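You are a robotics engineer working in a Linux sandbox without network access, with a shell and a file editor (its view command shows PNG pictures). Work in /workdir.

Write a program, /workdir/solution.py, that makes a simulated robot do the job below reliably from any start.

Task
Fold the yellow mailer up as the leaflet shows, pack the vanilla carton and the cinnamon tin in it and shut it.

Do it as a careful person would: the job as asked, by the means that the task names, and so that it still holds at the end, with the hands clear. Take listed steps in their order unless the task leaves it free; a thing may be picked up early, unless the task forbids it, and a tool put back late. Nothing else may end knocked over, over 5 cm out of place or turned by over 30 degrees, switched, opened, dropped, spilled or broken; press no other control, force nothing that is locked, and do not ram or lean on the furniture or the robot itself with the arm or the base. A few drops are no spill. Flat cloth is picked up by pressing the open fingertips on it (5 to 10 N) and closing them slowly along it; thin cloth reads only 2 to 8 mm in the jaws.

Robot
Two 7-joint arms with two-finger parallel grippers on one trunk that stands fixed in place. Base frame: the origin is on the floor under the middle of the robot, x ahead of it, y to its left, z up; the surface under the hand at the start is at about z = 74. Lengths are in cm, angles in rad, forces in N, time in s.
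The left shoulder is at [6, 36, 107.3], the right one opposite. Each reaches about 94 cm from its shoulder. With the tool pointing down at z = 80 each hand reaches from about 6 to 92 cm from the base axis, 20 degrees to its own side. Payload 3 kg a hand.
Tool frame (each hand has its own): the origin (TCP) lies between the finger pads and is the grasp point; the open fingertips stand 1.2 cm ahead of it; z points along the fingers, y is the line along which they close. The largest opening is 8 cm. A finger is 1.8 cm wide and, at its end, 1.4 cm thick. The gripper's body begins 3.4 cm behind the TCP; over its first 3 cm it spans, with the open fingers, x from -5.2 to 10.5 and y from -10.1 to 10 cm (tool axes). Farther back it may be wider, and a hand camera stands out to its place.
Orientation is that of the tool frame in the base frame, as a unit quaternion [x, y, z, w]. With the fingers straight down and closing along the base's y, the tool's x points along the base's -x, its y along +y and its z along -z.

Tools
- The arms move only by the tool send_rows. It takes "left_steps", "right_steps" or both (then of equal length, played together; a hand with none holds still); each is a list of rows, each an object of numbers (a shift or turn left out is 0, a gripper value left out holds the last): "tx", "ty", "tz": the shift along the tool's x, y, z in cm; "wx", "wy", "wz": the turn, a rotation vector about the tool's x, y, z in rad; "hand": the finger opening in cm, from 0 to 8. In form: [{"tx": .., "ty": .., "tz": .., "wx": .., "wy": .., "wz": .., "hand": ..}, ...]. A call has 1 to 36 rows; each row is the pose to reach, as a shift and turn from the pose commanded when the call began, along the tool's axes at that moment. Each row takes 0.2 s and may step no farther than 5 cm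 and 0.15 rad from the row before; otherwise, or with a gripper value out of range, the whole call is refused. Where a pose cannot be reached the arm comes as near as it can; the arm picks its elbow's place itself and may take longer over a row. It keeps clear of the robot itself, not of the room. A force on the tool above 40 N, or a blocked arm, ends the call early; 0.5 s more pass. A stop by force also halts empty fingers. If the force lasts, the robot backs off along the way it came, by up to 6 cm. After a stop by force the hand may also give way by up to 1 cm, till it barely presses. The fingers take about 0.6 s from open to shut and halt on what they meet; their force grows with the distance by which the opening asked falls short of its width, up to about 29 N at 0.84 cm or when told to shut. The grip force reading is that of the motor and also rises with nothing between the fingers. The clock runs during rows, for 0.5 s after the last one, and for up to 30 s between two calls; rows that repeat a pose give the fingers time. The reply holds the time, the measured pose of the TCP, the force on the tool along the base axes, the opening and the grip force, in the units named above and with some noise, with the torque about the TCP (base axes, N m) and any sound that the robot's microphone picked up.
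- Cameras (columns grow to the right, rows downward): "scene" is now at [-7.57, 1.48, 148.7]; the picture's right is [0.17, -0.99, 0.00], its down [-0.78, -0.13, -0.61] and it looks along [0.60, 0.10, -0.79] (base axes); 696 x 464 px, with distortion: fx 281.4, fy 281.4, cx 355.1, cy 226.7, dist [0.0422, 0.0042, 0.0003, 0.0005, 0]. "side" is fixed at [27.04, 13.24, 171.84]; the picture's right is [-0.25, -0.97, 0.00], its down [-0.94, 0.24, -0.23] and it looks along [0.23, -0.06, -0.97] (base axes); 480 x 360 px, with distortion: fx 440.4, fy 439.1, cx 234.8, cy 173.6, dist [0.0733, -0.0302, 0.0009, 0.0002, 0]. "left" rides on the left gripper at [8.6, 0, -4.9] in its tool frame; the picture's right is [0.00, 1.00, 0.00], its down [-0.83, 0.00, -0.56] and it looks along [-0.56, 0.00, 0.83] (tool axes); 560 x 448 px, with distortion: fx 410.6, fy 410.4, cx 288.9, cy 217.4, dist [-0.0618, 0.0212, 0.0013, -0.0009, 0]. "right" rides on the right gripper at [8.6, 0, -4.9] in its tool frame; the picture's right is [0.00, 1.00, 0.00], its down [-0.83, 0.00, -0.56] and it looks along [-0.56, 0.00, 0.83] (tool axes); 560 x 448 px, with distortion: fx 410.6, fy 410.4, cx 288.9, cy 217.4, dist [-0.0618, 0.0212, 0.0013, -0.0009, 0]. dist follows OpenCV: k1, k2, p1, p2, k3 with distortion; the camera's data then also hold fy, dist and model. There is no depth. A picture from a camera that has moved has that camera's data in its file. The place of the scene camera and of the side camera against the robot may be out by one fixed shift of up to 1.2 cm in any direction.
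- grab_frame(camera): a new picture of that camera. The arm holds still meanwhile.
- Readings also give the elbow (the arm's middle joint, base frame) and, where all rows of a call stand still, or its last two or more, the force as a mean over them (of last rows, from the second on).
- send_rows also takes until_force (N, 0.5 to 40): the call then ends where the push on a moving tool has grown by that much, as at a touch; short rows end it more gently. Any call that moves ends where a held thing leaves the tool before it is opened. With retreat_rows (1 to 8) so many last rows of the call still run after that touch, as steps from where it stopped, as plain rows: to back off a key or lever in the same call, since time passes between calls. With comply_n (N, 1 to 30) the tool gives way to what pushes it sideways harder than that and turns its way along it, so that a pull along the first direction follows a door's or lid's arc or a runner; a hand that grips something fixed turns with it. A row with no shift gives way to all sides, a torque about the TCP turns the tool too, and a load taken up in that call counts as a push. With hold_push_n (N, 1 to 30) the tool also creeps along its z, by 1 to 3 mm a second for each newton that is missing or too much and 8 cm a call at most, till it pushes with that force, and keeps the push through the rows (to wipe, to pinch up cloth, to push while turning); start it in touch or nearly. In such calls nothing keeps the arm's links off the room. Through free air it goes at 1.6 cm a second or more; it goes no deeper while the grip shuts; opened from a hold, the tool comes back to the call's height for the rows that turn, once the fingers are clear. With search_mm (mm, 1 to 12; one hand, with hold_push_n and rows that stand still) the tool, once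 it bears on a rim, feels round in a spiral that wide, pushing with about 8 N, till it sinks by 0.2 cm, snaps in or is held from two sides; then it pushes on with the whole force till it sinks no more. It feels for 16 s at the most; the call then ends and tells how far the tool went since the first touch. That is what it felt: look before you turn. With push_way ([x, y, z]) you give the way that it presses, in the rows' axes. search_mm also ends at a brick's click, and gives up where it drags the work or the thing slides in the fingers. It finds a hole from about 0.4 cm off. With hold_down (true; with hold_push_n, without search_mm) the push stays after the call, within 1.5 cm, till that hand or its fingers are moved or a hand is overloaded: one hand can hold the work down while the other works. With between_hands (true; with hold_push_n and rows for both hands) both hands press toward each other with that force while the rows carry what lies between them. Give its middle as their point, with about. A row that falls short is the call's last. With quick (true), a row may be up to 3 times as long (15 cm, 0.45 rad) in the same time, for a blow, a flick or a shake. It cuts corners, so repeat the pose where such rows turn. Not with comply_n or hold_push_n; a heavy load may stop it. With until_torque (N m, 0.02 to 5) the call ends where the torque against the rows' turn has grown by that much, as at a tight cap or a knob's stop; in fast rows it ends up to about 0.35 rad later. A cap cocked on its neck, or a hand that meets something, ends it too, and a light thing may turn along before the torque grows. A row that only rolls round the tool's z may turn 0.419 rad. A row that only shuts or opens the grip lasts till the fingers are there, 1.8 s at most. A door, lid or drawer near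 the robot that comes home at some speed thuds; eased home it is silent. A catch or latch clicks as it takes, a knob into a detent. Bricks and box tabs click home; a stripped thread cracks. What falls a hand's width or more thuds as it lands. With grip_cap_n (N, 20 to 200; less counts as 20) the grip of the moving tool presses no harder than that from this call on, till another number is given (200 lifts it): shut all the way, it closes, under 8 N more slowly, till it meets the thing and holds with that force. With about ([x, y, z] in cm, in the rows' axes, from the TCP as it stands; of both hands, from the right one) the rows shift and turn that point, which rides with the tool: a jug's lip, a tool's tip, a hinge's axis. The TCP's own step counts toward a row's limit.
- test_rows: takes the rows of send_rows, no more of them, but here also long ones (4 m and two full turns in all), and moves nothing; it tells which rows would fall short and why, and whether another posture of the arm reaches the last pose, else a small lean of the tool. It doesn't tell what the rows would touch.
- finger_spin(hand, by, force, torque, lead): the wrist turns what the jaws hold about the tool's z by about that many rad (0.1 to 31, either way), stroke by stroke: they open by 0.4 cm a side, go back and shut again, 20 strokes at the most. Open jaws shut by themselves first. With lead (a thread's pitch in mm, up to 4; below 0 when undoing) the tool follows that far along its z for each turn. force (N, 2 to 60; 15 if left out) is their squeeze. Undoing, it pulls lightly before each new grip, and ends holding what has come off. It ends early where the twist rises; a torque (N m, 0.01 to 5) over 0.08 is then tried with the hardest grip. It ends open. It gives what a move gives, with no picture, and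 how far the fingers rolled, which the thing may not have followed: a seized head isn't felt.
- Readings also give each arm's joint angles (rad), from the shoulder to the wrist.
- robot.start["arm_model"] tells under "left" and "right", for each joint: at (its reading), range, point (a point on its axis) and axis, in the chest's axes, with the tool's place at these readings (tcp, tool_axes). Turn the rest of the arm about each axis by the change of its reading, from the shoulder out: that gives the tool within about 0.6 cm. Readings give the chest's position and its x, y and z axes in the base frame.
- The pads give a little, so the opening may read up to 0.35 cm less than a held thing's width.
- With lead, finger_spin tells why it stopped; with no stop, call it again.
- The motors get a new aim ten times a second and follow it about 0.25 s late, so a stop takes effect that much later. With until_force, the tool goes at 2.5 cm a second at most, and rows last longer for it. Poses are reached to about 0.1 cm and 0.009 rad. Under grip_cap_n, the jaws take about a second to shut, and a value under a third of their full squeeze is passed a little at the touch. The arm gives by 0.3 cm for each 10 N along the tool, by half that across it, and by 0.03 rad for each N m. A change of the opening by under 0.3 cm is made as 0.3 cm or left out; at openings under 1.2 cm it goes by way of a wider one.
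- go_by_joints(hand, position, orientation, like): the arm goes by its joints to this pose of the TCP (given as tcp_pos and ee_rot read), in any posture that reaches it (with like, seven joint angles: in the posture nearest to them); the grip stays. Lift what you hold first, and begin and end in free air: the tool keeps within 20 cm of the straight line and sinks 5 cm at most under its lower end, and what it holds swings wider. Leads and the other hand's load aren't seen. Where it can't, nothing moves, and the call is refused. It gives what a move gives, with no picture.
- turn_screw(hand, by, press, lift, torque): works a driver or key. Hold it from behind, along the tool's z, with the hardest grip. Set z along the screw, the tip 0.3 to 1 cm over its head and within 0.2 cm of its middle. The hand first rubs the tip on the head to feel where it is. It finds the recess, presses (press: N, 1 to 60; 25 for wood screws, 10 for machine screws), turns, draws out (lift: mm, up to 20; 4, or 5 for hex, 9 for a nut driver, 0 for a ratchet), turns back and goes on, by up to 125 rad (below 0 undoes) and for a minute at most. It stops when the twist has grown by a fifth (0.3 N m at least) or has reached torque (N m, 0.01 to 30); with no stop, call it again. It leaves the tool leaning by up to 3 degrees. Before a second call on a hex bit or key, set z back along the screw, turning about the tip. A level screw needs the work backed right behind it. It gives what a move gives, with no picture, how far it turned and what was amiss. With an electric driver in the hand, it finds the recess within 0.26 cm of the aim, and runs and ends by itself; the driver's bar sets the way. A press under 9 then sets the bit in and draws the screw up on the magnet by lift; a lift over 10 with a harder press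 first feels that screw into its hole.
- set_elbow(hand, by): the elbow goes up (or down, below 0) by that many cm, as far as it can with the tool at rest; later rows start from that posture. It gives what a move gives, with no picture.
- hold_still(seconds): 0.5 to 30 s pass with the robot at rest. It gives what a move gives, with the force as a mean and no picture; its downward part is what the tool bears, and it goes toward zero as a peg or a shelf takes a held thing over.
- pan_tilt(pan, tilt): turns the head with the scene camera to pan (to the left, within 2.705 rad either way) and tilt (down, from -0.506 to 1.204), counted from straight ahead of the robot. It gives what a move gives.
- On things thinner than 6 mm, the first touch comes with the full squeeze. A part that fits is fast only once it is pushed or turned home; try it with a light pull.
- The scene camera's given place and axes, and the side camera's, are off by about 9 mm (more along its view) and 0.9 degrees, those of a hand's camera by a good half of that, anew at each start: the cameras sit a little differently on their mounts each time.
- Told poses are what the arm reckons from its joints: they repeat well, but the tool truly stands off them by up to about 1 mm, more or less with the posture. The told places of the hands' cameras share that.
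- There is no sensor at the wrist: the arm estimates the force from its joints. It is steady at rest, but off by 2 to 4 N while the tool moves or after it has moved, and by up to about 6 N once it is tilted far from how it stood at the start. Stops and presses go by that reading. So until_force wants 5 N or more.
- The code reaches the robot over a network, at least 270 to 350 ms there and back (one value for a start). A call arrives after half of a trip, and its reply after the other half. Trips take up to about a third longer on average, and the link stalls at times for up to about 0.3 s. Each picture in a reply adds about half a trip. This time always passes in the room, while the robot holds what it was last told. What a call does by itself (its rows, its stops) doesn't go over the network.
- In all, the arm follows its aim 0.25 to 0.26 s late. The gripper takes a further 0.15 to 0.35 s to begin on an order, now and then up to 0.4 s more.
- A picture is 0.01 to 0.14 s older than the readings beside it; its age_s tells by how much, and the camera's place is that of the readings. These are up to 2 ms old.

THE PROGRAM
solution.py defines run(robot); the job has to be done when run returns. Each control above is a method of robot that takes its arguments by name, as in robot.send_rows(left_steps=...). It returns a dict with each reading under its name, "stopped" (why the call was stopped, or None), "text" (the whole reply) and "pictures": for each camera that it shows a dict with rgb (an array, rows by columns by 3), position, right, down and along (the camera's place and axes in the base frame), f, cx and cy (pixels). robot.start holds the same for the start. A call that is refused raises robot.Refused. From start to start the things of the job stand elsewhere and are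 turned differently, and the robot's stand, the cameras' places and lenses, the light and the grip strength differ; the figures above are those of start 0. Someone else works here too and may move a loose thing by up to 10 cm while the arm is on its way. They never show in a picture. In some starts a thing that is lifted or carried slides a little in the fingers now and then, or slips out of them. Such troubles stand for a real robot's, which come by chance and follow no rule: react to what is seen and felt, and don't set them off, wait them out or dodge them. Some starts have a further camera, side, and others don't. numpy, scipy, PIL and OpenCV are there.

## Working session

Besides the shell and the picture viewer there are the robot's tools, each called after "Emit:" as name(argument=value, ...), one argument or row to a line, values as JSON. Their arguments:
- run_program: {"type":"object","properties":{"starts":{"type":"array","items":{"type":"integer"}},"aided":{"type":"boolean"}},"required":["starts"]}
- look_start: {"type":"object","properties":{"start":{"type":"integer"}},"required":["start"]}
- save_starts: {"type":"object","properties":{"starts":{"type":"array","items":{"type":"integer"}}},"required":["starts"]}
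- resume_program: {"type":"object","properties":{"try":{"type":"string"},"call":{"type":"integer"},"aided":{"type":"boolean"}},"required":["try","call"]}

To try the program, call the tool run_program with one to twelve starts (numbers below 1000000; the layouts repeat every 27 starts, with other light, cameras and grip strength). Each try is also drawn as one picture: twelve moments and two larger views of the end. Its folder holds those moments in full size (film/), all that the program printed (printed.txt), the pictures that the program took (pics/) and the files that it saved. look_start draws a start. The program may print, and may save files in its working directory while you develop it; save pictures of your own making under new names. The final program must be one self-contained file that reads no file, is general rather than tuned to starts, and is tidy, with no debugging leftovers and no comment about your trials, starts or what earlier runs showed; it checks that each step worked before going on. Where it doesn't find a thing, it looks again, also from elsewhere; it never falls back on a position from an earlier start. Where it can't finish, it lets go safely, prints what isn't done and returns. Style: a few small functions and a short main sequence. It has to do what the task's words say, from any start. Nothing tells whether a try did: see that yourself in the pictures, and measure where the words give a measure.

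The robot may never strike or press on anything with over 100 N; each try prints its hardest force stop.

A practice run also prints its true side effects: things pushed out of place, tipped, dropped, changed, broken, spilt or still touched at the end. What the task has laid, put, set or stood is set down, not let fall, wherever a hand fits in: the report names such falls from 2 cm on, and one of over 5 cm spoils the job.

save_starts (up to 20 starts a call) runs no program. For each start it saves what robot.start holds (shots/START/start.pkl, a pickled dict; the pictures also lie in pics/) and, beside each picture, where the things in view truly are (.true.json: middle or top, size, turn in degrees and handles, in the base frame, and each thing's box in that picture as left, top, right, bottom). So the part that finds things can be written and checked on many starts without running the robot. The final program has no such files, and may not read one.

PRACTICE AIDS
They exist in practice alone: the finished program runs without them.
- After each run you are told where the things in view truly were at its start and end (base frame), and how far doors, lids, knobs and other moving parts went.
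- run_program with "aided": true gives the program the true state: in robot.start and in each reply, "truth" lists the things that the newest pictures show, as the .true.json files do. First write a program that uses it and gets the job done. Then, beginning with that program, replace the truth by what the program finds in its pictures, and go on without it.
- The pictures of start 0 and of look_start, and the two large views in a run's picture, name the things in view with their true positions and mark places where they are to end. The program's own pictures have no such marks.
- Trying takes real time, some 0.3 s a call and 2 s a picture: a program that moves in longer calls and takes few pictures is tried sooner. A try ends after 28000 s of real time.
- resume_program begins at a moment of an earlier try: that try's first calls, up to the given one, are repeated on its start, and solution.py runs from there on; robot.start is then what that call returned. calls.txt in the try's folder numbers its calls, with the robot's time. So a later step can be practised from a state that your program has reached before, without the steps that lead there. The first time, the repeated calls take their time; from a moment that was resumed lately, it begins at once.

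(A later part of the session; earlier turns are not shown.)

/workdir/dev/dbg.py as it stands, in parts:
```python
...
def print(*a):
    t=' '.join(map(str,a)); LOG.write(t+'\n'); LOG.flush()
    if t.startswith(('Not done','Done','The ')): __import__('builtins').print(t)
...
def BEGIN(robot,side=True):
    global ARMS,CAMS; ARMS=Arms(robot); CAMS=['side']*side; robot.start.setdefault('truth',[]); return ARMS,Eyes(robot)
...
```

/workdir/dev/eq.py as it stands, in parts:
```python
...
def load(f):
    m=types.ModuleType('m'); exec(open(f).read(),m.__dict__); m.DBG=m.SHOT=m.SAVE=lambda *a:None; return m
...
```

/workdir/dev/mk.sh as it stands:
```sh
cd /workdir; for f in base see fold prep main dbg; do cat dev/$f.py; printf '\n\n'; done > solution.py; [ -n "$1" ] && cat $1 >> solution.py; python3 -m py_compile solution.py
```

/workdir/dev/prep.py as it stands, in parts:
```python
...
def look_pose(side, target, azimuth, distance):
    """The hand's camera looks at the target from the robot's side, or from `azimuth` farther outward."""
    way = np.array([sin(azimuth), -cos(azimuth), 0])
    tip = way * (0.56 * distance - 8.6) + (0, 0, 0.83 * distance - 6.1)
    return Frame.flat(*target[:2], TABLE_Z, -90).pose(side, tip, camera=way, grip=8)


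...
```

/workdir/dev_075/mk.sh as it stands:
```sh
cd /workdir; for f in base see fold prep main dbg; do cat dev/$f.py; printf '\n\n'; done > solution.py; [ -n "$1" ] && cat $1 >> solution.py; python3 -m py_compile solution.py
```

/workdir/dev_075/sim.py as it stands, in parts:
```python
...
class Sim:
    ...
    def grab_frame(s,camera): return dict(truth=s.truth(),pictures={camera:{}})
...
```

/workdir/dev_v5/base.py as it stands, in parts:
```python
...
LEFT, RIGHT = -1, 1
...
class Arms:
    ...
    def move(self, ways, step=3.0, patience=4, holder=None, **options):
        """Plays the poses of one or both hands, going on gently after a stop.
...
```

```bash
cd /workdir && python3 dev/mont.py 107 && cat dev/mont.py && ls runs/107_start27019/film runs/107_start27019/pics | tr '\n' ' ' | sed 's/[0-9]*_[a-z]*\.json//g'
```

```text
import sys,glob,json,numpy as np,cv2
run=sys.argv[1]; tiles=[]
for d in sorted(glob.glob(f'/workdir/runs/{run}_start*'),key=lambda d:int(d.split('start')[1])):
    pics=sorted(glob.glob(d+'/pics/*_scene.png')); row=[]
    last=cv2.imread(pics[-1]).astype(float); b,g,r=cv2.split(last); y=(2*g-.7*r-1.3*b)/(r+g+b+60)
    s=cv2.blur(y,(50,26)); s[:170]=0; s[330:]=0; s[:,:230]=0; s[:,470:]=0; i,j=np.unravel_index(s.argmax(),s.shape)
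    for p in (pics[-4],pics[-1]):
        row.append(cv2.resize(cv2.imread(p)[i-50:i+40,j-55:j+55],None,fx=2,fy=2,interpolation=cv2.INTER_CUBIC))
    t=np.hstack(row); cv2.putText(t,d.split('start')[1],(4,20),0,.7,(255,255,255),2); tiles.append(t)
while len(tiles)%3: tiles.append(tiles[0]*0)
cv2.imwrite('/workdir/v/mont.png',np.vstack([np.hstack(tiles[k:k+3]) for k in range(0,len(tiles),3)]))
runs/107_start27019/film: 00_0s.png 01_75s.png 02_109s.png 03_165s.png 04_219s.png 05_294s.png 06_369s.png 07_515s.png 08_627s.png 09_730s.png 10_781s.png 11_826s.png  runs/107_start27019/pics:  000_left.png  000_right.png  000_scene.png  000_side.png  005_scene.png  007_left.png  010_left.png  012_left.png  026_right.png  028_right.png  031_right.png  043_scene.png  045_right.png  049_scene.png  051_left.png  055_scene.png  056_scene.png  058_left.png  072_scene.png  073_scene.png  074_scene.png  079_scene.png  090_scene.png  091_scene.png  092_scene.png  097_scene.png  107_scene.png  108_scene.png  109_scene.png  114_scene.png  124_scene.png  125_scene.png  126_scene.png  127_scene.png  129_right.png  140_scene.png  141_scene.png  142_scene.png  149_scene.png  285_scene.png  287_left.png  291_scene.png  298_scene.png  299_scene.png  301_right.png  305_scene.png  312_scene.png  337_scene.png  356_scene.png  373_scene.png 
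```

View /workdir/v/mont.png

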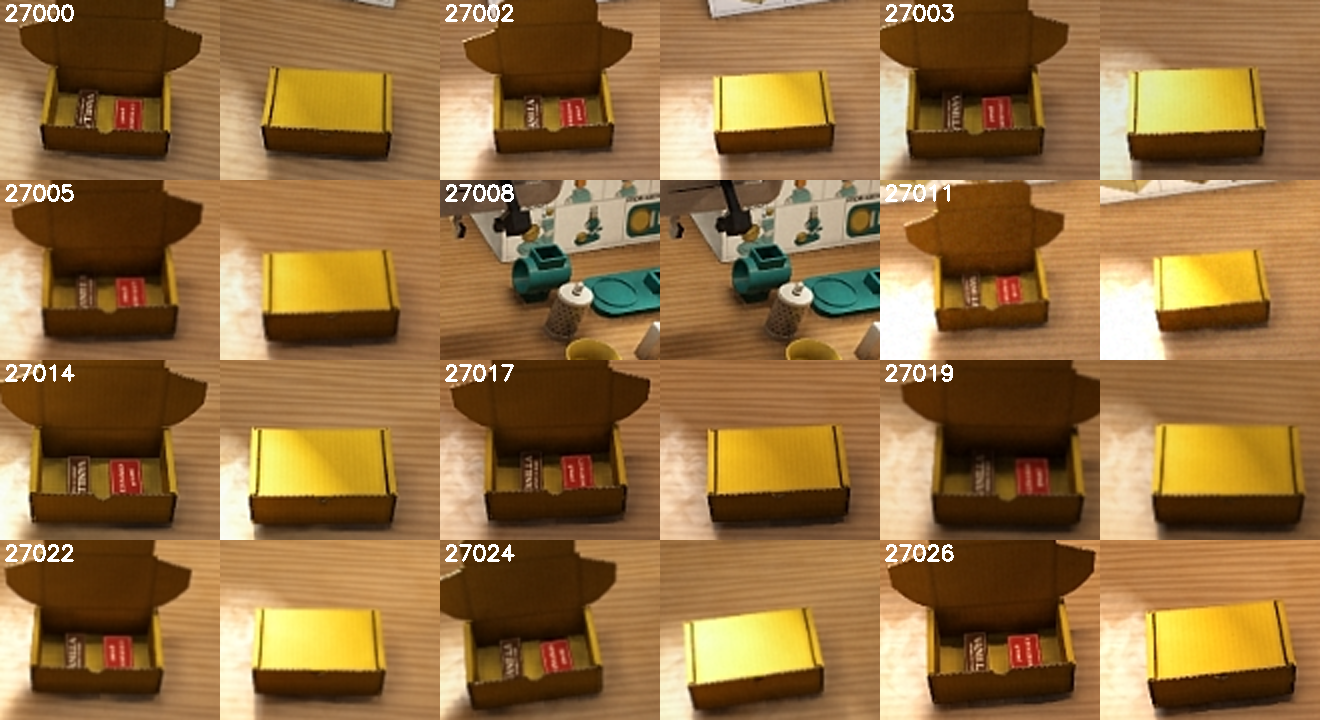

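View /workdir/runs/107_start27019/film.png

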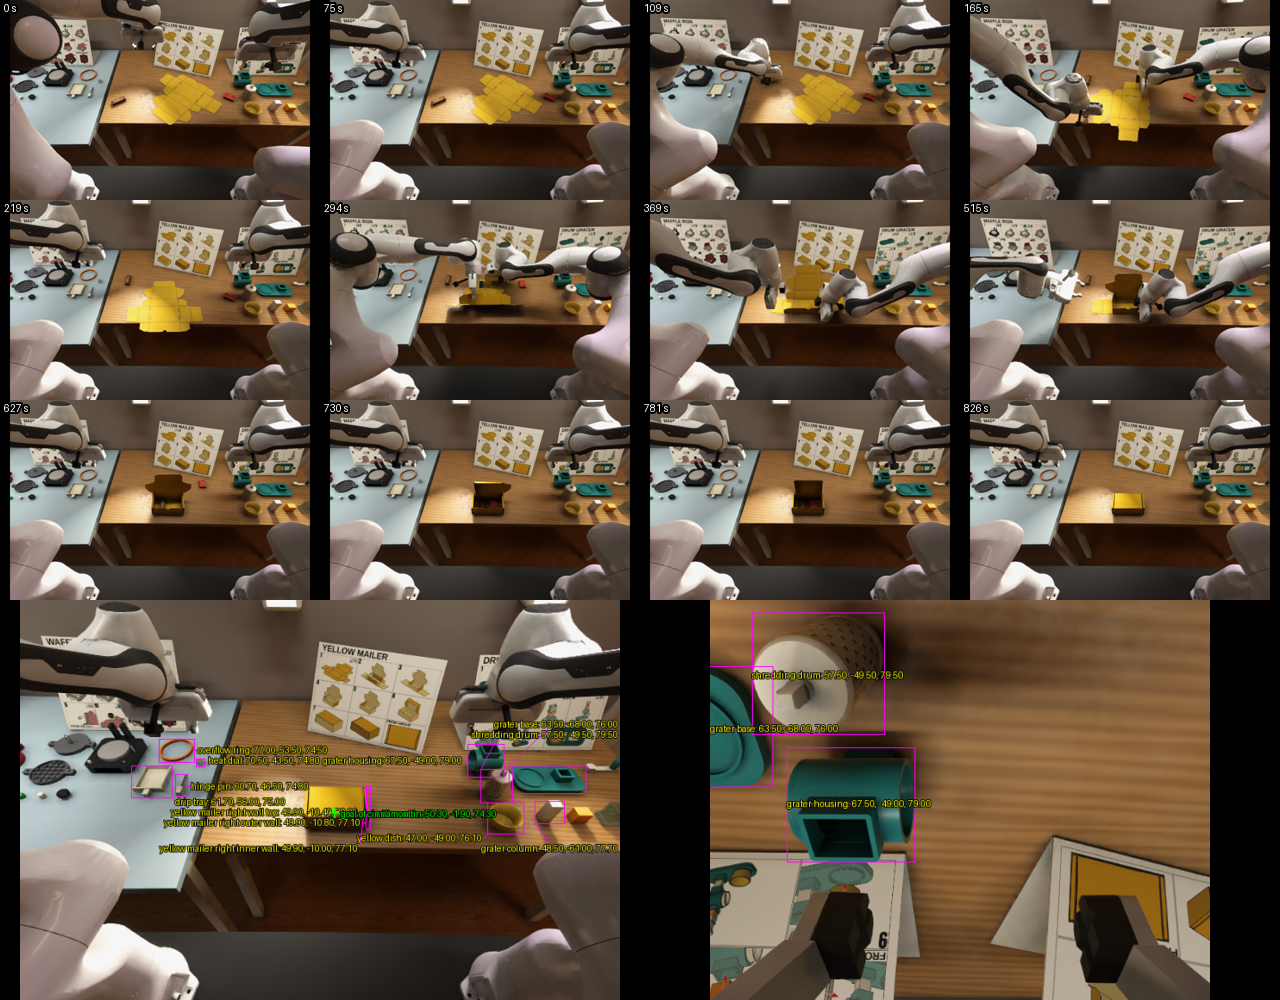

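```bash
cd /workdir && python3 - <<'EOF'
import cv2,numpy as np,glob,json
def crop(p,c=(50,-2,77),w=70,h=60,s=3):
    j=json.load(open(p[:-4]+'.json')); im=cv2.imread(p)
    d=np.array(c)-j['position']; x,y,z=(d@np.array(j[k]) for k in('right','down','along')); u,v=int(j['cx']+j['f']*x/z),int(j['cy']+j['f']*y/z)
    t=cv2.resize(im[v-h:v+h-15,u-w:u+w],None,fx=s,fy=s,interpolation=cv2.INTER_CUBIC); cv2.putText(t,p.split('start')[1].replace('/pics/',' '),(4,20),0,.6,(255,255,255),2); return t
a=sorted(glob.glob('runs/107_start27019/pics/*_scene.png')); b=sorted(glob.glob('runs/107_start27008/pics/*_scene.png'))
cv2.imwrite('v/z.png',np.vstack([np.hstack([crop(p) for p in (a[-9],a[-4],a[-1])]),np.hstack([crop(p) for p in (b[-9],b[-4],b[-1])])]))
EOF
tail -3 runs/107_start27019/calls.txt
cat > dev/y4.py <<'EOF'
def run(robot):
    arms,eyes=BEGIN(robot)
    def tell(cam):
        T=robot.grab_frame(camera=cam)['truth']; T=T if isinstance(T,list) else T['things']
        print(cam,[(t['name'][14:],t['now']) for t in T if 'now' in t and 'mailer' in t['name']])
    tell('scene'); tell('side')
    for az,d in ((100,30),(140,32)):
        arms.move({RIGHT:[look_pose(RIGHT,(53,-10),az,d)]},step=4.5); tell('right')
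EOF
sh dev/mk.sh dev/y4.py
```

```text
328 823.8 s go_by_joints
329 824.9 s go_by_joints
330 825.2 s grab_frame
```

View /workdir/v/z.png

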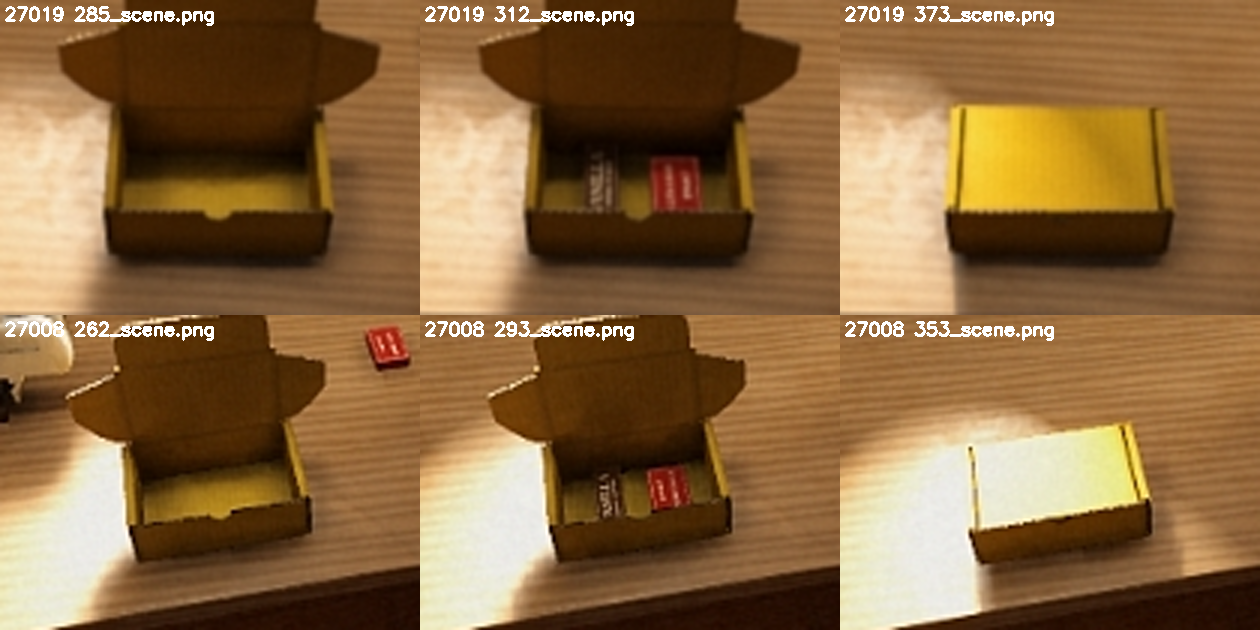

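Emit:
resume_program(
  try="107_start27019",
  call=330,
  aided=true,
)

```text
start 27019: the program ran to its end; ended at 833 s after 6 calls; force stops 0; side effects: none; picture: runs/108_start27019/film.png
truly, at the start (base frame, cm): yellow mailer middle [62.2, -15.1, 74.1], turned 50.0 degrees; vanilla carton middle [53.7, 27.9, 74.8], turned -57.0 degrees; yellow mailer inside top [61.9, -14.9, 74.3], turned 50.0 degrees; cinnamon tin middle [57.1, -39.6, 74.8], turned 59.0 degrees; shredding drum middle [57.5, -49.5, 79.5], turned -90.0 degrees; yellow mailer right lid wing middle [55.8, 3.1, 74.1], turned to 0.0 degrees (shut 90.0, open 0.0); yellow mailer right back ear middle [62.9, -1.5, 74.1], turned to 0.0 degrees (shut 90.0, open 0.0); yellow dish middle [47.0, -49.0, 76.1], turned -90.0 degrees; yellow mailer right inner wall middle [74.0, -1.1, 74.1], turned to 0.0 degrees (shut 90.0, open 0.0); yellow mailer left inner wall middle [50.4, -29.2, 74.1], turned to 0.0 degrees (shut 90.0, open 0.0); yellow mailer right wall top middle [71.9, -3.6, 74.1], turned to 0.0 degrees (shut 90.0, open 0.0); yellow mailer right outer wall middle [69.8, -6.1, 74.1], turned to -0.0 degrees (shut 90.0, open 0.0); yellow mailer left wall top middle [52.5, -26.7, 74.1], turned to 0.0 degrees (shut 90.0, open 0.0); yellow mailer left outer wall middle [54.6, -24.2, 74.1], turned to -0.0 degrees (shut 90.0, open 0.0); grater housing middle [67.5, -49.0, 79.0], turned -90.0 degrees; yellow mailer lid middle [49.5, -4.5, 74.1], turned to -0.0 degrees (shut 90.0, open 0.0)
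truly, at the end (base frame, cm): yellow mailer middle [49.9, -1.9, 74.1], turned -90.0 degrees; yellow mailer right wall top middle [49.9, -10.4, 80.0], turned to 93.8 degrees (shut 90.0, open 0.0); yellow mailer right back ear middle [52.9, -10.4, 76.9], turned to 89.5 degrees (shut 90.0, open 0.0); yellow mailer right lid wing middle [50.0, -9.4, 77.7], turned to 95.4 degrees (shut 90.0, open 0.0); yellow mailer right outer wall middle [49.9, -10.8, 77.1], turned to 89.6 degrees (shut 90.0, open 0.0); yellow mailer right inner wall middle [49.9, -10.0, 77.1], turned to 85.5 degrees (shut 90.0, open 0.0); yellow mailer lid middle [50.0, -1.9, 79.8], turned to 91.4 degrees (shut 90.0, open 0.0); yellow mailer right front ear middle [46.9, -10.4, 77.0], turned to 89.5 degrees (shut 90.0, open 0.0); hinge pin middle [60.7, 46.5, 74.8], turned -90.0 degrees; yellow mailer back wall middle [55.3, -1.9, 77.1], turned to 91.1 degrees (shut 90.0, open 0.0); heat dial middle [70.5, 43.5, 74.8], turned -90.0 degrees; yellow mailer tuck flap middle [44.8, -1.9, 77.0], turned to 88.2 degrees (shut 90.0, open 0.0); drip tray middle [61.7, 56.0, 75.0], turned -90.0 degrees; yellow mailer front wall middle [44.5, -1.9, 77.1], turned to 89.3 degrees (shut 90.0, open 0.0); yellow mailer left wall top middle [49.9, 6.6, 80.1], turned to 90.0 degrees (shut 90.0, open 0.0); yellow mailer left inner wall middle [49.9, 6.2, 77.2], turned to 89.3 degrees (shut 90.0, open 0.0)
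truly, parts that move: yellow mailer right lid wing turns from 90 (shut) to 0 (open) degrees: 0 at the start, -3.2 to 172 on the way, 95.4 at the end; yellow mailer right back ear turns from 90 (shut) to 0 (open) degrees: 0 at the start, -0.2 to 152.4 on the way, 89.5 at the end; yellow mailer right inner wall turns from 90 (shut) to 0 (open) degrees: 0 at the start, 0 to 109.8 on the way, 85.5 at the end; yellow mailer left inner wall turns from 90 (shut) to 0 (open) degrees: 0 at the start, 0 to 109.5 on the way, 89.3 at the end; yellow mailer right wall top turns from 90 (shut) to 0 (open) degrees: 0 at the start, -1.2 to 98.9 on the way, 93.8 at the end; yellow mailer right outer wall turns from 90 (shut) to 0 (open) degrees: -0 at the start, -1.8 to 90.4 on the way, 89.6 at the end; yellow mailer left wall top turns from 90 (shut) to 0 (open) degrees: 0 at the start, 0 to 99.4 on the way, 90 at the end; yellow mailer left outer wall turns from 90 (shut) to 0 (open) degrees: -0 at the start, -2.1 to 90.4 on the way, 89.5 at the end
```

```bash
cd /workdir && cp dev/final_v6.py solution.py && cmp solution.py runs/107_start27000/solution.py && echo "same as run 107"
```

```text
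same as run 107
```

Emit:
run_program(
  starts=[27001,27004,27006,27007,27009,27010,27012,27013,27016,27020,27021,27023],
)

```text
start 27001: the program ran to its end; ended at 735 s after 299 calls; force stops 0; side effects: none; picture: runs/109_start27001/film.png
truly, at the start (base frame, cm): yellow mailer middle [51.3, -7.3, 74.1], turned -63.0 degrees; vanilla carton middle [53.3, 16.3, 74.8], turned -77.0 degrees; yellow mailer inside top [51.7, -7.1, 74.3], turned -63.0 degrees; cinnamon tin middle [65.3, -36.1, 74.8], turned -43.0 degrees; yellow mailer left wall top middle [44.5, 6.2, 74.1], turned to 0.0 degrees (shut 90.0, open 0.0); yellow mailer left inner wall middle [43.1, 9.0, 74.1], turned to 0.0 degrees (shut 90.0, open 0.0); yellow mailer left outer wall middle [46.0, 3.2, 74.1], turned to -0.0 degrees (shut 90.0, open 0.0); yellow mailer left back ear middle [53.8, 6.1, 74.1], turned to 0.0 degrees (shut 90.0, open 0.0); yellow mailer left front ear middle [39.1, -1.3, 74.1], turned to -0.0 degrees (shut 90.0, open 0.0); yellow mailer left lid wing middle [61.7, 9.0, 74.1], turned to 0.0 degrees (shut 90.0, open 0.0); yellow mailer back wall middle [58.8, -3.5, 74.1], turned to -0.0 degrees (shut 90.0, open 0.0); yellow mailer right front ear middle [48.9, -20.7, 74.1], turned to -0.0 degrees (shut 90.0, open 0.0); yellow mailer front wall middle [43.9, -11.1, 74.1], turned to 0.0 degrees (shut 90.0, open 0.0); yellow mailer lid middle [66.1, 0.1, 74.1], turned to -0.0 degrees (shut 90.0, open 0.0); yellow mailer right inner wall middle [59.6, -23.7, 74.1], turned to 0.0 degrees (shut 90.0, open 0.0); yellow mailer right wall top middle [58.1, -20.8, 74.1], turned to 0.0 degrees (shut 90.0, open 0.0)
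truly, at the end (base frame, cm): yellow mailer middle [49.8, -2.0, 74.2], turned -90.0 degrees; vanilla carton middle [50.2, 0.9, 75.2], turned 0.0 degrees; yellow mailer inside top [50.2, -2.0, 74.3], turned -90.0 degrees; cinnamon tin middle [49.9, -5.2, 75.2], turned 1.0 degrees; hinge pin middle [55.7, 36.5, 74.8], turned -90.0 degrees; drip tray middle [56.7, 46.0, 75.0], turned -90.0 degrees; heat dial middle [65.5, 33.5, 74.8], turned -90.0 degrees; overflow ring middle [72.0, 43.5, 74.5], turned -90.0 degrees; grater housing middle [62.5, -59.0, 79.0], turned -90.0 degrees; shredding drum middle [52.5, -59.5, 79.5], turned -90.0 degrees; yellow dish middle [42.0, -59.0, 76.1], turned -90.0 degrees; yellow mailer right wall top middle [49.9, -10.6, 80.0], turned to 94.9 degrees (shut 90.0, open 0.0); yellow mailer right back ear middle [52.8, -10.5, 76.9], turned to 89.5 degrees (shut 90.0, open 0.0); yellow mailer right outer wall middle [49.9, -10.9, 77.1], turned to 89.6 degrees (shut 90.0, open 0.0); yellow mailer right inner wall middle [49.9, -10.2, 77.1], turned to 85.4 degrees (shut 90.0, open 0.0); yellow mailer right lid wing middle [50.0, -9.5, 77.7], turned to 95.3 degrees (shut 90.0, open 0.0)
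truly, parts that move: yellow mailer left wall top turns from 90 (shut) to 0 (open) degrees: 0 at the start, 0 to 99.4 on the way, 92.3 at the end; yellow mailer left inner wall turns from 90 (shut) to 0 (open) degrees: 0 at the start, 0 to 107.1 on the way, 87.1 at the end; yellow mailer left outer wall turns from 90 (shut) to 0 (open) degrees: -0 at the start, -3 to 90.4 on the way, 89.5 at the end; yellow mailer left back ear turns from 90 (shut) to 0 (open) degrees: 0 at the start, -0.3 to 153.1 on the way, 89.5 at the end; yellow mailer left front ear turns from 90 (shut) to 0 (open) degrees: -0 at the start, -1.5 to 164.2 on the way, 89.5 at the end; yellow mailer left lid wing turns from 90 (shut) to 0 (open) degrees: 0 at the start, 0 to 172 on the way, 101.5 at the end; yellow mailer back wall turns from 90 (shut) to 0 (open) degrees: -0 at the start, -0 to 138.2 on the way, 91.2 at the end; yellow mailer right front ear turns from 90 (shut) to 0 (open) degrees: -0 at the start, -0 to 163.2 on the way, 89.5 at the end
Done: the mailer is folded, packed and shut.

start 27004: the program ran to its end; ended at 884 s after 354 calls; force stops 0; side effects: none; picture: runs/109_start27004/film.png
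truly, at the start (base frame, cm): yellow mailer middle [46.6, -12.7, 74.1], turned -140.0 degrees; vanilla carton middle [41.4, 9.7, 74.8], turned -146.0 degrees; yellow mailer inside top [46.9, -13.0, 74.3], turned -140.0 degrees; cinnamon tin middle [44.8, -48.4, 74.8], turned 31.0 degrees; yellow mailer right lid wing middle [49.7, -31.7, 74.1], turned to 0.0 degrees (shut 90.0, open 0.0); yellow mailer right back ear middle [43.5, -25.9, 74.1], turned to 0.0 degrees (shut 90.0, open 0.0); yellow mailer lid middle [57.2, -25.4, 74.1], turned to -0.0 degrees (shut 90.0, open 0.0); yellow mailer right wall top middle [35.0, -22.3, 74.1], turned to -0.0 degrees (shut 90.0, open 0.0); yellow mailer right outer wall middle [37.6, -20.2, 74.1], turned to -0.0 degrees (shut 90.0, open 0.0); yellow mailer right inner wall middle [32.5, -24.4, 74.1], turned to -0.0 degrees (shut 90.0, open 0.0); yellow mailer back wall middle [52.0, -19.1, 74.1], turned to -0.0 degrees (shut 90.0, open 0.0); yellow mailer tuck flap middle [62.2, -31.4, 74.1], turned to -0.0 degrees (shut 90.0, open 0.0); shredding drum middle [52.5, -59.5, 79.5], turned -90.0 degrees; yellow mailer right front ear middle [33.0, -13.3, 74.1], turned to -0.0 degrees (shut 90.0, open 0.0); yellow mailer left front ear middle [49.7, 0.6, 74.1], turned to -0.0 degrees (shut 90.0, open 0.0); yellow dish middle [42.0, -59.0, 76.1], turned -90.0 degrees
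truly, at the end (base frame, cm): yellow mailer middle [49.7, -2.1, 74.1], turned -89.0 degrees; vanilla carton middle [49.9, 1.1, 75.1], turned -179.0 degrees; yellow mailer inside top [50.1, -2.1, 74.3], turned -89.0 degrees; cinnamon tin middle [50.3, -5.3, 75.1], turned 0.0 degrees; hinge pin middle [55.7, 36.5, 74.8], turned -90.0 degrees; drip tray middle [56.7, 46.0, 75.0], turned -90.0 degrees; heat dial middle [65.5, 33.5, 74.8], turned -90.0 degrees; overflow ring middle [72.0, 43.5, 74.5], turned -90.0 degrees; grater housing middle [62.5, -59.0, 79.0], turned -90.0 degrees; shredding drum middle [52.5, -59.5, 79.5], turned -90.0 degrees; yellow dish middle [42.0, -59.0, 76.1], turned -90.0 degrees; yellow mailer right wall top middle [49.8, -10.6, 80.0], turned to 93.7 degrees (shut 90.0, open 0.0); yellow mailer right outer wall middle [49.8, -10.9, 77.1], turned to 89.5 degrees (shut 90.0, open 0.0); yellow mailer right inner wall middle [49.8, -10.2, 77.1], turned to 85.6 degrees (shut 90.0, open 0.0); yellow mailer right front ear middle [46.7, -10.6, 77.0], turned to 89.5 degrees (shut 90.0, open 0.0); yellow mailer left wall top middle [49.6, 6.5, 80.0], turned to 92.4 degrees (shut 90.0, open 0.0)
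truly, parts that move: yellow mailer right lid wing turns from 90 (shut) to 0 (open) degrees: 0 at the start, 0 to 172 on the way, 101.7 at the end; yellow mailer right back ear turns from 90 (shut) to 0 (open) degrees: 0 at the start, 0 to 0.4 on the way, 0.4 at the end; yellow mailer lid turns from 90 (shut) to 0 (open) degrees: -0 at the start, -1.5 to 91.5 on the way, 91.4 at the end; yellow mailer right wall top turns from 90 (shut) to 0 (open) degrees: -0 at the start, -0 to 95.1 on the way, 93.7 at the end; yellow mailer right outer wall turns from 90 (shut) to 0 (open) degrees: -0 at the start, -2.3 to 90.4 on the way, 89.5 at the end; yellow mailer right inner wall turns from 90 (shut) to 0 (open) degrees: -0 at the start, -0 to 110.4 on the way, 85.6 at the end; yellow mailer back wall turns from 90 (shut) to 0 (open) degrees: -0 at the start, -0 to 137.9 on the way, 91.1 at the end; yellow mailer tuck flap turns from 90 (shut) to 0 (open) degrees: -0 at the start, -0 to 115.5 on the way, 88.1 at the end
Done: the mailer is folded, packed and shut.

start 27006: the program ran to its end; ended at 883 s after 361 calls; force stops 0; side effects: none; picture: runs/109_start27006/film.png
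truly, at the start (base frame, cm): yellow mailer middle [56.0, -10.7, 74.1], turned 97.0 degrees; vanilla carton middle [51.0, 18.1, 74.8], turned -111.0 degrees; yellow mailer inside top [55.6, -10.8, 74.3], turned 97.0 degrees; cinnamon tin middle [40.4, -31.4, 74.8], turned 118.0 degrees; yellow mailer left back ear middle [49.2, -22.5, 74.1], turned to 0.0 degrees (shut 90.0, open 0.0); yellow mailer left lid wing middle [40.7, -22.5, 74.1], turned to 0.0 degrees (shut 90.0, open 0.0); shredding drum middle [52.5, -44.5, 79.5], turned -90.0 degrees; yellow mailer left wall top middle [57.8, -25.7, 74.1], turned to 0.0 degrees (shut 90.0, open 0.0); yellow mailer left outer wall middle [57.4, -22.4, 74.1], turned to -0.0 degrees (shut 90.0, open 0.0); yellow mailer left inner wall middle [58.2, -28.9, 74.1], turned to 0.0 degrees (shut 90.0, open 0.0); yellow mailer back wall middle [47.7, -11.7, 74.1], turned to -0.0 degrees (shut 90.0, open 0.0); yellow mailer lid middle [39.5, -12.7, 74.1], turned to -0.0 degrees (shut 90.0, open 0.0); yellow dish middle [42.0, -44.0, 76.1], turned -90.0 degrees; yellow mailer right back ear middle [46.5, -0.9, 74.1], turned to 0.0 degrees (shut 90.0, open 0.0); yellow mailer right lid wing middle [38.3, -3.0, 74.1], turned to 0.0 degrees (shut 90.0, open 0.0); grater housing middle [62.5, -44.0, 79.0], turned -90.0 degrees
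truly, at the end (base frame, cm): yellow mailer middle [45.2, -0.6, 74.1], turned -87.0 degrees; vanilla carton middle [46.0, 2.4, 75.1], turned 3.0 degrees; cinnamon tin middle [45.7, -3.9, 75.1], turned -177.0 degrees; grater housing middle [62.5, -44.0, 79.0], turned -90.0 degrees; shredding drum middle [52.5, -44.5, 79.5], turned -90.0 degrees; heat dial middle [65.5, 48.5, 74.8], turned -90.0 degrees; hinge pin middle [55.7, 51.5, 74.8], turned -90.0 degrees; yellow dish middle [42.0, -44.0, 76.1], turned -90.0 degrees; grater column middle [43.5, -56.0, 77.7], turned -90.0 degrees; drip tray middle [56.7, 61.0, 75.0], turned -90.0 degrees; overflow ring middle [72.0, 58.5, 74.5], turned -90.0 degrees; grater base middle [58.5, -63.0, 76.0], turned -90.0 degrees; leaflet middle [82.4, -63.0, 87.3], turned -90.0 degrees; cheddar chunk middle [43.5, -65.0, 76.1], turned -90.0 degrees; yellow mailer right wall top middle [45.6, -9.1, 80.0], turned to 93.9 degrees (shut 90.0, open 0.0); yellow mailer right outer wall middle [45.7, -9.4, 77.1], turned to 89.6 degrees (shut 90.0, open 0.0)
truly, parts that move: yellow mailer left back ear turns from 90 (shut) to 0 (open) degrees: 0 at the start, -0.6 to 157.7 on the way, 89.5 at the end; yellow mailer left lid wing turns from 90 (shut) to 0 (open) degrees: 0 at the start, 0 to 172 on the way, 101.5 at the end; yellow mailer left wall top turns from 90 (shut) to 0 (open) degrees: 0 at the start, 0 to 99.2 on the way, 91.7 at the end; yellow mailer left outer wall turns from 90 (shut) to 0 (open) degrees: -0 at the start, -2.4 to 90.4 on the way, 89.5 at the end; yellow mailer left inner wall turns from 90 (shut) to 0 (open) degrees: 0 at the start, 0 to 108.2 on the way, 87.6 at the end; yellow mailer back wall turns from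 90 (shut) to 0 (open) degrees: -0 at the start, -0.1 to 137.7 on the way, 91.1 at the end; yellow mailer lid turns from 90 (shut) to 0 (open) degrees: -0 at the start, -1 to 91.4 on the way, 91.4 at the end; yellow mailer right back ear turns from 90 (shut) to 0 (open) degrees: 0 at the start, 0 to 151 on the way, 89.5 at the end
Done: the mailer is folded, packed and shut.

start 27007: the program ran to its end; ended at 781 s after 322 calls; force stops 0; side effects: none; picture: runs/109_start27007/film.png
truly, at the start (base frame, cm): yellow mailer middle [57.0, 0.5, 74.1], turned -120.0 degrees; vanilla carton middle [76.5, 17.2, 74.8], turned -74.0 degrees; yellow mailer inside top [57.3, 0.3, 74.3], turned -120.0 degrees; cinnamon tin middle [74.8, -32.4, 74.8], turned -144.0 degrees; yellow mailer right inner wall middle [47.9, -15.5, 74.1], turned to 0.0 degrees (shut 90.0, open 0.0); yellow mailer right wall top middle [49.5, -12.7, 74.1], turned to 0.0 degrees (shut 90.0, open 0.0); shredding drum middle [57.5, -44.5, 79.5], turned -90.0 degrees; yellow mailer right back ear middle [58.8, -13.0, 74.1], turned to 0.0 degrees (shut 90.0, open 0.0); yellow mailer right outer wall middle [51.1, -9.8, 74.1], turned to -0.0 degrees (shut 90.0, open 0.0); yellow dish middle [47.0, -44.0, 76.1], turned -90.0 degrees; yellow mailer right lid wing middle [66.5, -16.3, 74.1], turned to 0.0 degrees (shut 90.0, open 0.0); yellow mailer right front ear middle [44.5, -4.9, 74.1], turned to -0.0 degrees (shut 90.0, open 0.0); grater housing middle [67.5, -44.0, 79.0], turned -90.0 degrees; hinge pin middle [60.7, 51.5, 74.8], turned -90.0 degrees; drip tray middle [61.7, 61.0, 75.0], turned -90.0 degrees; yellow mailer back wall middle [64.2, -3.7, 74.1], turned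 to -0.0 degrees (shut 90.0, open 0.0)
truly, at the end (base frame, cm): yellow mailer middle [49.8, -0.5, 74.1], turned -88.0 degrees; vanilla carton middle [50.7, 2.6, 75.1], turned 2.0 degrees; yellow mailer inside top [50.2, -0.5, 74.3], turned -88.0 degrees; cinnamon tin middle [50.5, -3.8, 75.1], turned 0.0 degrees; shredding drum middle [57.5, -44.5, 79.5], turned -90.0 degrees; grater housing middle [67.5, -44.0, 79.0], turned -90.0 degrees; hinge pin middle [60.7, 51.5, 74.8], turned -90.0 degrees; yellow dish middle [47.0, -44.0, 76.1], turned -90.0 degrees; heat dial middle [70.5, 48.5, 74.8], turned -90.0 degrees; grater column middle [48.5, -56.0, 77.7], turned -90.0 degrees; drip tray middle [61.7, 61.0, 75.0], turned -90.0 degrees; grater base middle [63.5, -63.0, 76.0], turned -90.0 degrees; overflow ring middle [77.0, 58.5, 74.5], turned -90.0 degrees; cheddar chunk middle [48.5, -65.0, 76.1], turned -90.0 degrees; yellow mailer right wall top middle [50.1, -9.1, 80.0], turned to 93.8 degrees (shut 90.0, open 0.0); yellow mailer left wall top middle [49.6, 8.0, 80.0], turned to 92.0 degrees (shut 90.0, open 0.0)
truly, parts that move: yellow mailer right inner wall turns from 90 (shut) to 0 (open) degrees: 0 at the start, 0 to 109.4 on the way, 85.5 at the end; yellow mailer right wall top turns from 90 (shut) to 0 (open) degrees: 0 at the start, 0 to 98.8 on the way, 93.8 at the end; yellow mailer right back ear turns from 90 (shut) to 0 (open) degrees: 0 at the start, 0 to 148.7 on the way, 89.5 at the end; yellow mailer right outer wall turns from 90 (shut) to 0 (open) degrees: -0 at the start, -2.9 to 90.4 on the way, 89.6 at the end; yellow mailer right lid wing turns from 90 (shut) to 0 (open) degrees: 0 at the start, 0 to 172 on the way, 94.8 at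 the end; yellow mailer right front ear turns from 90 (shut) to 0 (open) degrees: -0 at the start, -0 to 164.8 on the way, 89.5 at the end; yellow mailer back wall turns from 90 (shut) to 0 (open) degrees: -0 at the start, -0 to 137.9 on the way, 91.1 at the end; yellow mailer left inner wall turns from 90 (shut) to 0 (open) degrees: 0 at the start, 0 to 109.3 on the way, 87.3 at the end
Done: the mailer is folded, packed and shut.

start 27009: the program ran to its end; ended at 808 s after 324 calls; force stops 0; side effects: none; picture: runs/109_start27009/film.png
truly, at the start (base frame, cm): yellow mailer middle [61.1, 11.3, 74.1], turned -173.0 degrees; vanilla carton middle [51.6, 28.9, 74.8], turned -103.0 degrees; yellow mailer inside top [61.1, 10.9, 74.3], turned -173.0 degrees; cinnamon tin middle [61.3, -25.1, 74.8], turned 1.0 degrees; yellow mailer tuck flap middle [64.1, -12.9, 74.1], turned to -0.0 degrees (shut 90.0, open 0.0); yellow mailer right lid wing middle [53.4, -6.4, 74.1], turned to 0.0 degrees (shut 90.0, open 0.0); yellow mailer lid middle [63.2, -5.1, 74.1], turned to -0.0 degrees (shut 90.0, open 0.0); hinge pin middle [60.7, 51.5, 74.8], turned -90.0 degrees; heat dial middle [70.5, 48.5, 74.8], turned -90.0 degrees; shredding drum middle [57.5, -44.5, 79.5], turned -90.0 degrees; yellow mailer front wall middle [60.0, 19.5, 74.1], turned to 0.0 degrees (shut 90.0, open 0.0); yellow mailer right back ear middle [51.3, 1.8, 74.1], turned to 0.0 degrees (shut 90.0, open 0.0); yellow mailer left lid wing middle [72.9, -3.9, 74.1], turned to 0.0 degrees (shut 90.0, open 0.0); yellow mailer back wall middle [62.1, 3.0, 74.1], turned to -0.0 degrees (shut 90.0, open 0.0); yellow mailer right front ear middle [49.2, 18.1, 74.1],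 turned to -0.0 degrees (shut 90.0, open 0.0); grater housing middle [67.5, -44.0, 79.0], turned -90.0 degrees
truly, at the end (base frame, cm): yellow mailer middle [49.8, -0.5, 74.1], turned -87.0 degrees; vanilla carton middle [50.5, 2.7, 75.1], turned 4.0 degrees; yellow mailer inside top [50.2, -0.5, 74.3], turned -87.0 degrees; cinnamon tin middle [50.4, -3.7, 75.1], turned 3.0 degrees; shredding drum middle [57.5, -44.5, 79.5], turned -90.0 degrees; grater housing middle [67.5, -44.0, 79.0], turned -90.0 degrees; hinge pin middle [60.7, 51.5, 74.8], turned -90.0 degrees; yellow dish middle [47.0, -44.0, 76.1], turned -90.0 degrees; heat dial middle [70.5, 48.5, 74.8], turned -90.0 degrees; grater column middle [48.5, -56.0, 77.7], turned -90.0 degrees; drip tray middle [61.7, 61.0, 75.0], turned -90.0 degrees; grater base middle [63.5, -63.0, 76.0], turned -90.0 degrees; overflow ring middle [77.0, 58.5, 74.5], turned -90.0 degrees; cheddar chunk middle [48.5, -65.0, 76.1], turned -90.0 degrees; yellow mailer right wall top middle [50.1, -9.0, 80.0], turned to 93.7 degrees (shut 90.0, open 0.0); yellow mailer left wall top middle [49.4, 8.0, 80.0], turned to 91.7 degrees (shut 90.0, open 0.0)
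truly, parts that move: yellow mailer tuck flap turns from 90 (shut) to 0 (open) degrees: -0 at the start, -0 to 115.8 on the way, 88.1 at the end; yellow mailer right lid wing turns from 90 (shut) to 0 (open) degrees: 0 at the start, 0 to 172 on the way, 96.3 at the end; yellow mailer lid turns from 90 (shut) to 0 (open) degrees: -0 at the start, -1.4 to 91.5 on the way, 91.5 at the end; yellow mailer front wall turns from 90 (shut) to 0 (open) degrees: 0 at the start, -14.8 to 91.4 on the way, 89.3 at the end; yellow mailer right back ear turns from 90 (shut) to 0 (open) degrees: 0 at the start, 0 to 154.3 on the way, 89.5 at the end; yellow mailer left lid wing turns from 90 (shut) to 0 (open) degrees: 0 at the start, 0 to 172 on the way, 101.6 at the end; yellow mailer back wall turns from 90 (shut) to 0 (open) degrees: -0 at the start, -0 to 137.7 on the way, 91 at the end; yellow mailer right front ear turns from 90 (shut) to 0 (open) degrees: -0 at the start, -0 to 164.1 on the way, 89.5 at the end
Done: the mailer is folded, packed and shut.

start 27010: the program ran to its end; ended at 816 s after 348 calls; force stops 0; side effects: none; picture: runs/109_start27010/film.png
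truly, at the start (base frame, cm): yellow mailer middle [62.3, 0.5, 74.1], turned -136.0 degrees; vanilla carton middle [56.1, 32.0, 74.8], turned -135.0 degrees; yellow mailer inside top [62.5, 0.2, 74.3], turned -136.0 degrees; cinnamon tin middle [54.5, -24.8, 74.8], turned -134.0 degrees; shredding drum middle [62.5, -39.5, 79.5], turned -90.0 degrees; yellow mailer front wall middle [56.4, 6.4, 74.1], turned to 0.0 degrees (shut 90.0, open 0.0); yellow mailer left front ear middle [64.3, 14.0, 74.1], turned to -0.0 degrees (shut 90.0, open 0.0); yellow mailer right back ear middle [60.2, -13.0, 74.1], turned to 0.0 degrees (shut 90.0, open 0.0); yellow dish middle [52.0, -39.0, 76.1], turned -90.0 degrees; yellow mailer right lid wing middle [66.8, -18.3, 74.1], turned to 0.0 degrees (shut 90.0, open 0.0); yellow mailer right inner wall middle [49.2, -12.3, 74.1], turned to 0.0 degrees (shut 90.0, open 0.0); yellow mailer right wall top middle [51.5, -10.1, 74.1], turned to 0.0 degrees (shut 90.0, open 0.0); yellow mailer right front ear middle [48.7, -1.2, 74.1], turned to -0.0 degrees (shut 90.0, open 0.0); yellow mailer right outer wall middle [53.8, -7.8, 74.1], turned to -0.0 degrees (shut 90.0, open 0.0); grater housing middle [72.5, -39.0, 79.0], turned -90.0 degrees; yellow mailer left outer wall middle [70.7, 8.8, 74.1], turned to -0.0 degrees (shut 90.0, open 0.0)
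truly, at the end (base frame, cm): yellow mailer middle [54.4, 4.4, 74.1], turned -85.0 degrees; vanilla carton middle [54.9, 7.4, 75.1], turned -174.0 degrees; yellow mailer inside top [54.8, 4.4, 74.3], turned -85.0 degrees; cinnamon tin middle [55.5, 1.1, 75.1], turned -175.0 degrees; shredding drum middle [62.5, -39.5, 79.5], turned -90.0 degrees; grater housing middle [72.5, -39.0, 79.0], turned -90.0 degrees; yellow dish middle [52.0, -39.0, 76.1], turned -90.0 degrees; grater column middle [53.5, -51.0, 77.7], turned -90.0 degrees; hinge pin middle [65.7, 56.5, 74.8], turned -90.0 degrees; cheddar chunk middle [53.5, -60.0, 76.1], turned -90.0 degrees; grater base middle [68.5, -58.0, 76.0], turned -90.0 degrees; heat dial middle [75.5, 53.5, 74.8], turned -90.0 degrees; yellow mailer left wall top middle [53.6, 12.9, 80.0], turned to 91.7 degrees (shut 90.0, open 0.0); yellow mailer left back ear middle [56.6, 13.2, 76.9], turned to 89.5 degrees (shut 90.0, open 0.0); yellow mailer left outer wall middle [53.6, 13.2, 77.1], turned to 89.5 degrees (shut 90.0, open 0.0); yellow mailer left inner wall middle [53.7, 12.5, 77.1], turned to 87.6 degrees (shut 90.0, open 0.0)
truly, parts that move: yellow mailer front wall turns from 90 (shut) to 0 (open) degrees: 0 at the start, -12.1 to 91 on the way, 89.3 at the end; yellow mailer left front ear turns from 90 (shut) to 0 (open) degrees: -0 at the start, -1.5 to 166.1 on the way, 89.5 at the end; yellow mailer right back ear turns from 90 (shut) to 0 (open) degrees: 0 at the start, 0 to 151 on the way, 89.5 at the end; yellow mailer right lid wing turns from 90 (shut) to 0 (open) degrees: 0 at the start, -3.5 to 172 on the way, 94.8 at the end; yellow mailer right inner wall turns from 90 (shut) to 0 (open) degrees: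 0 at the start, 0 to 109.8 on the way, 85.6 at the end; yellow mailer right wall top turns from 90 (shut) to 0 (open) degrees: 0 at the start, -0.1 to 98.2 on the way, 93.7 at the end; yellow mailer right front ear turns from 90 (shut) to 0 (open) degrees: -0 at the start, -0 to 161.3 on the way, 89.5 at the end; yellow mailer right outer wall turns from 90 (shut) to 0 (open) degrees: -0 at the start, -2.1 to 90.4 on the way, 89.6 at the end
Done: the mailer is folded, packed and shut.

start 27012: the program ran to its end; ended at 820 s after 328 calls; force stops 0; side effects: none; picture: runs/109_start27012/film.png
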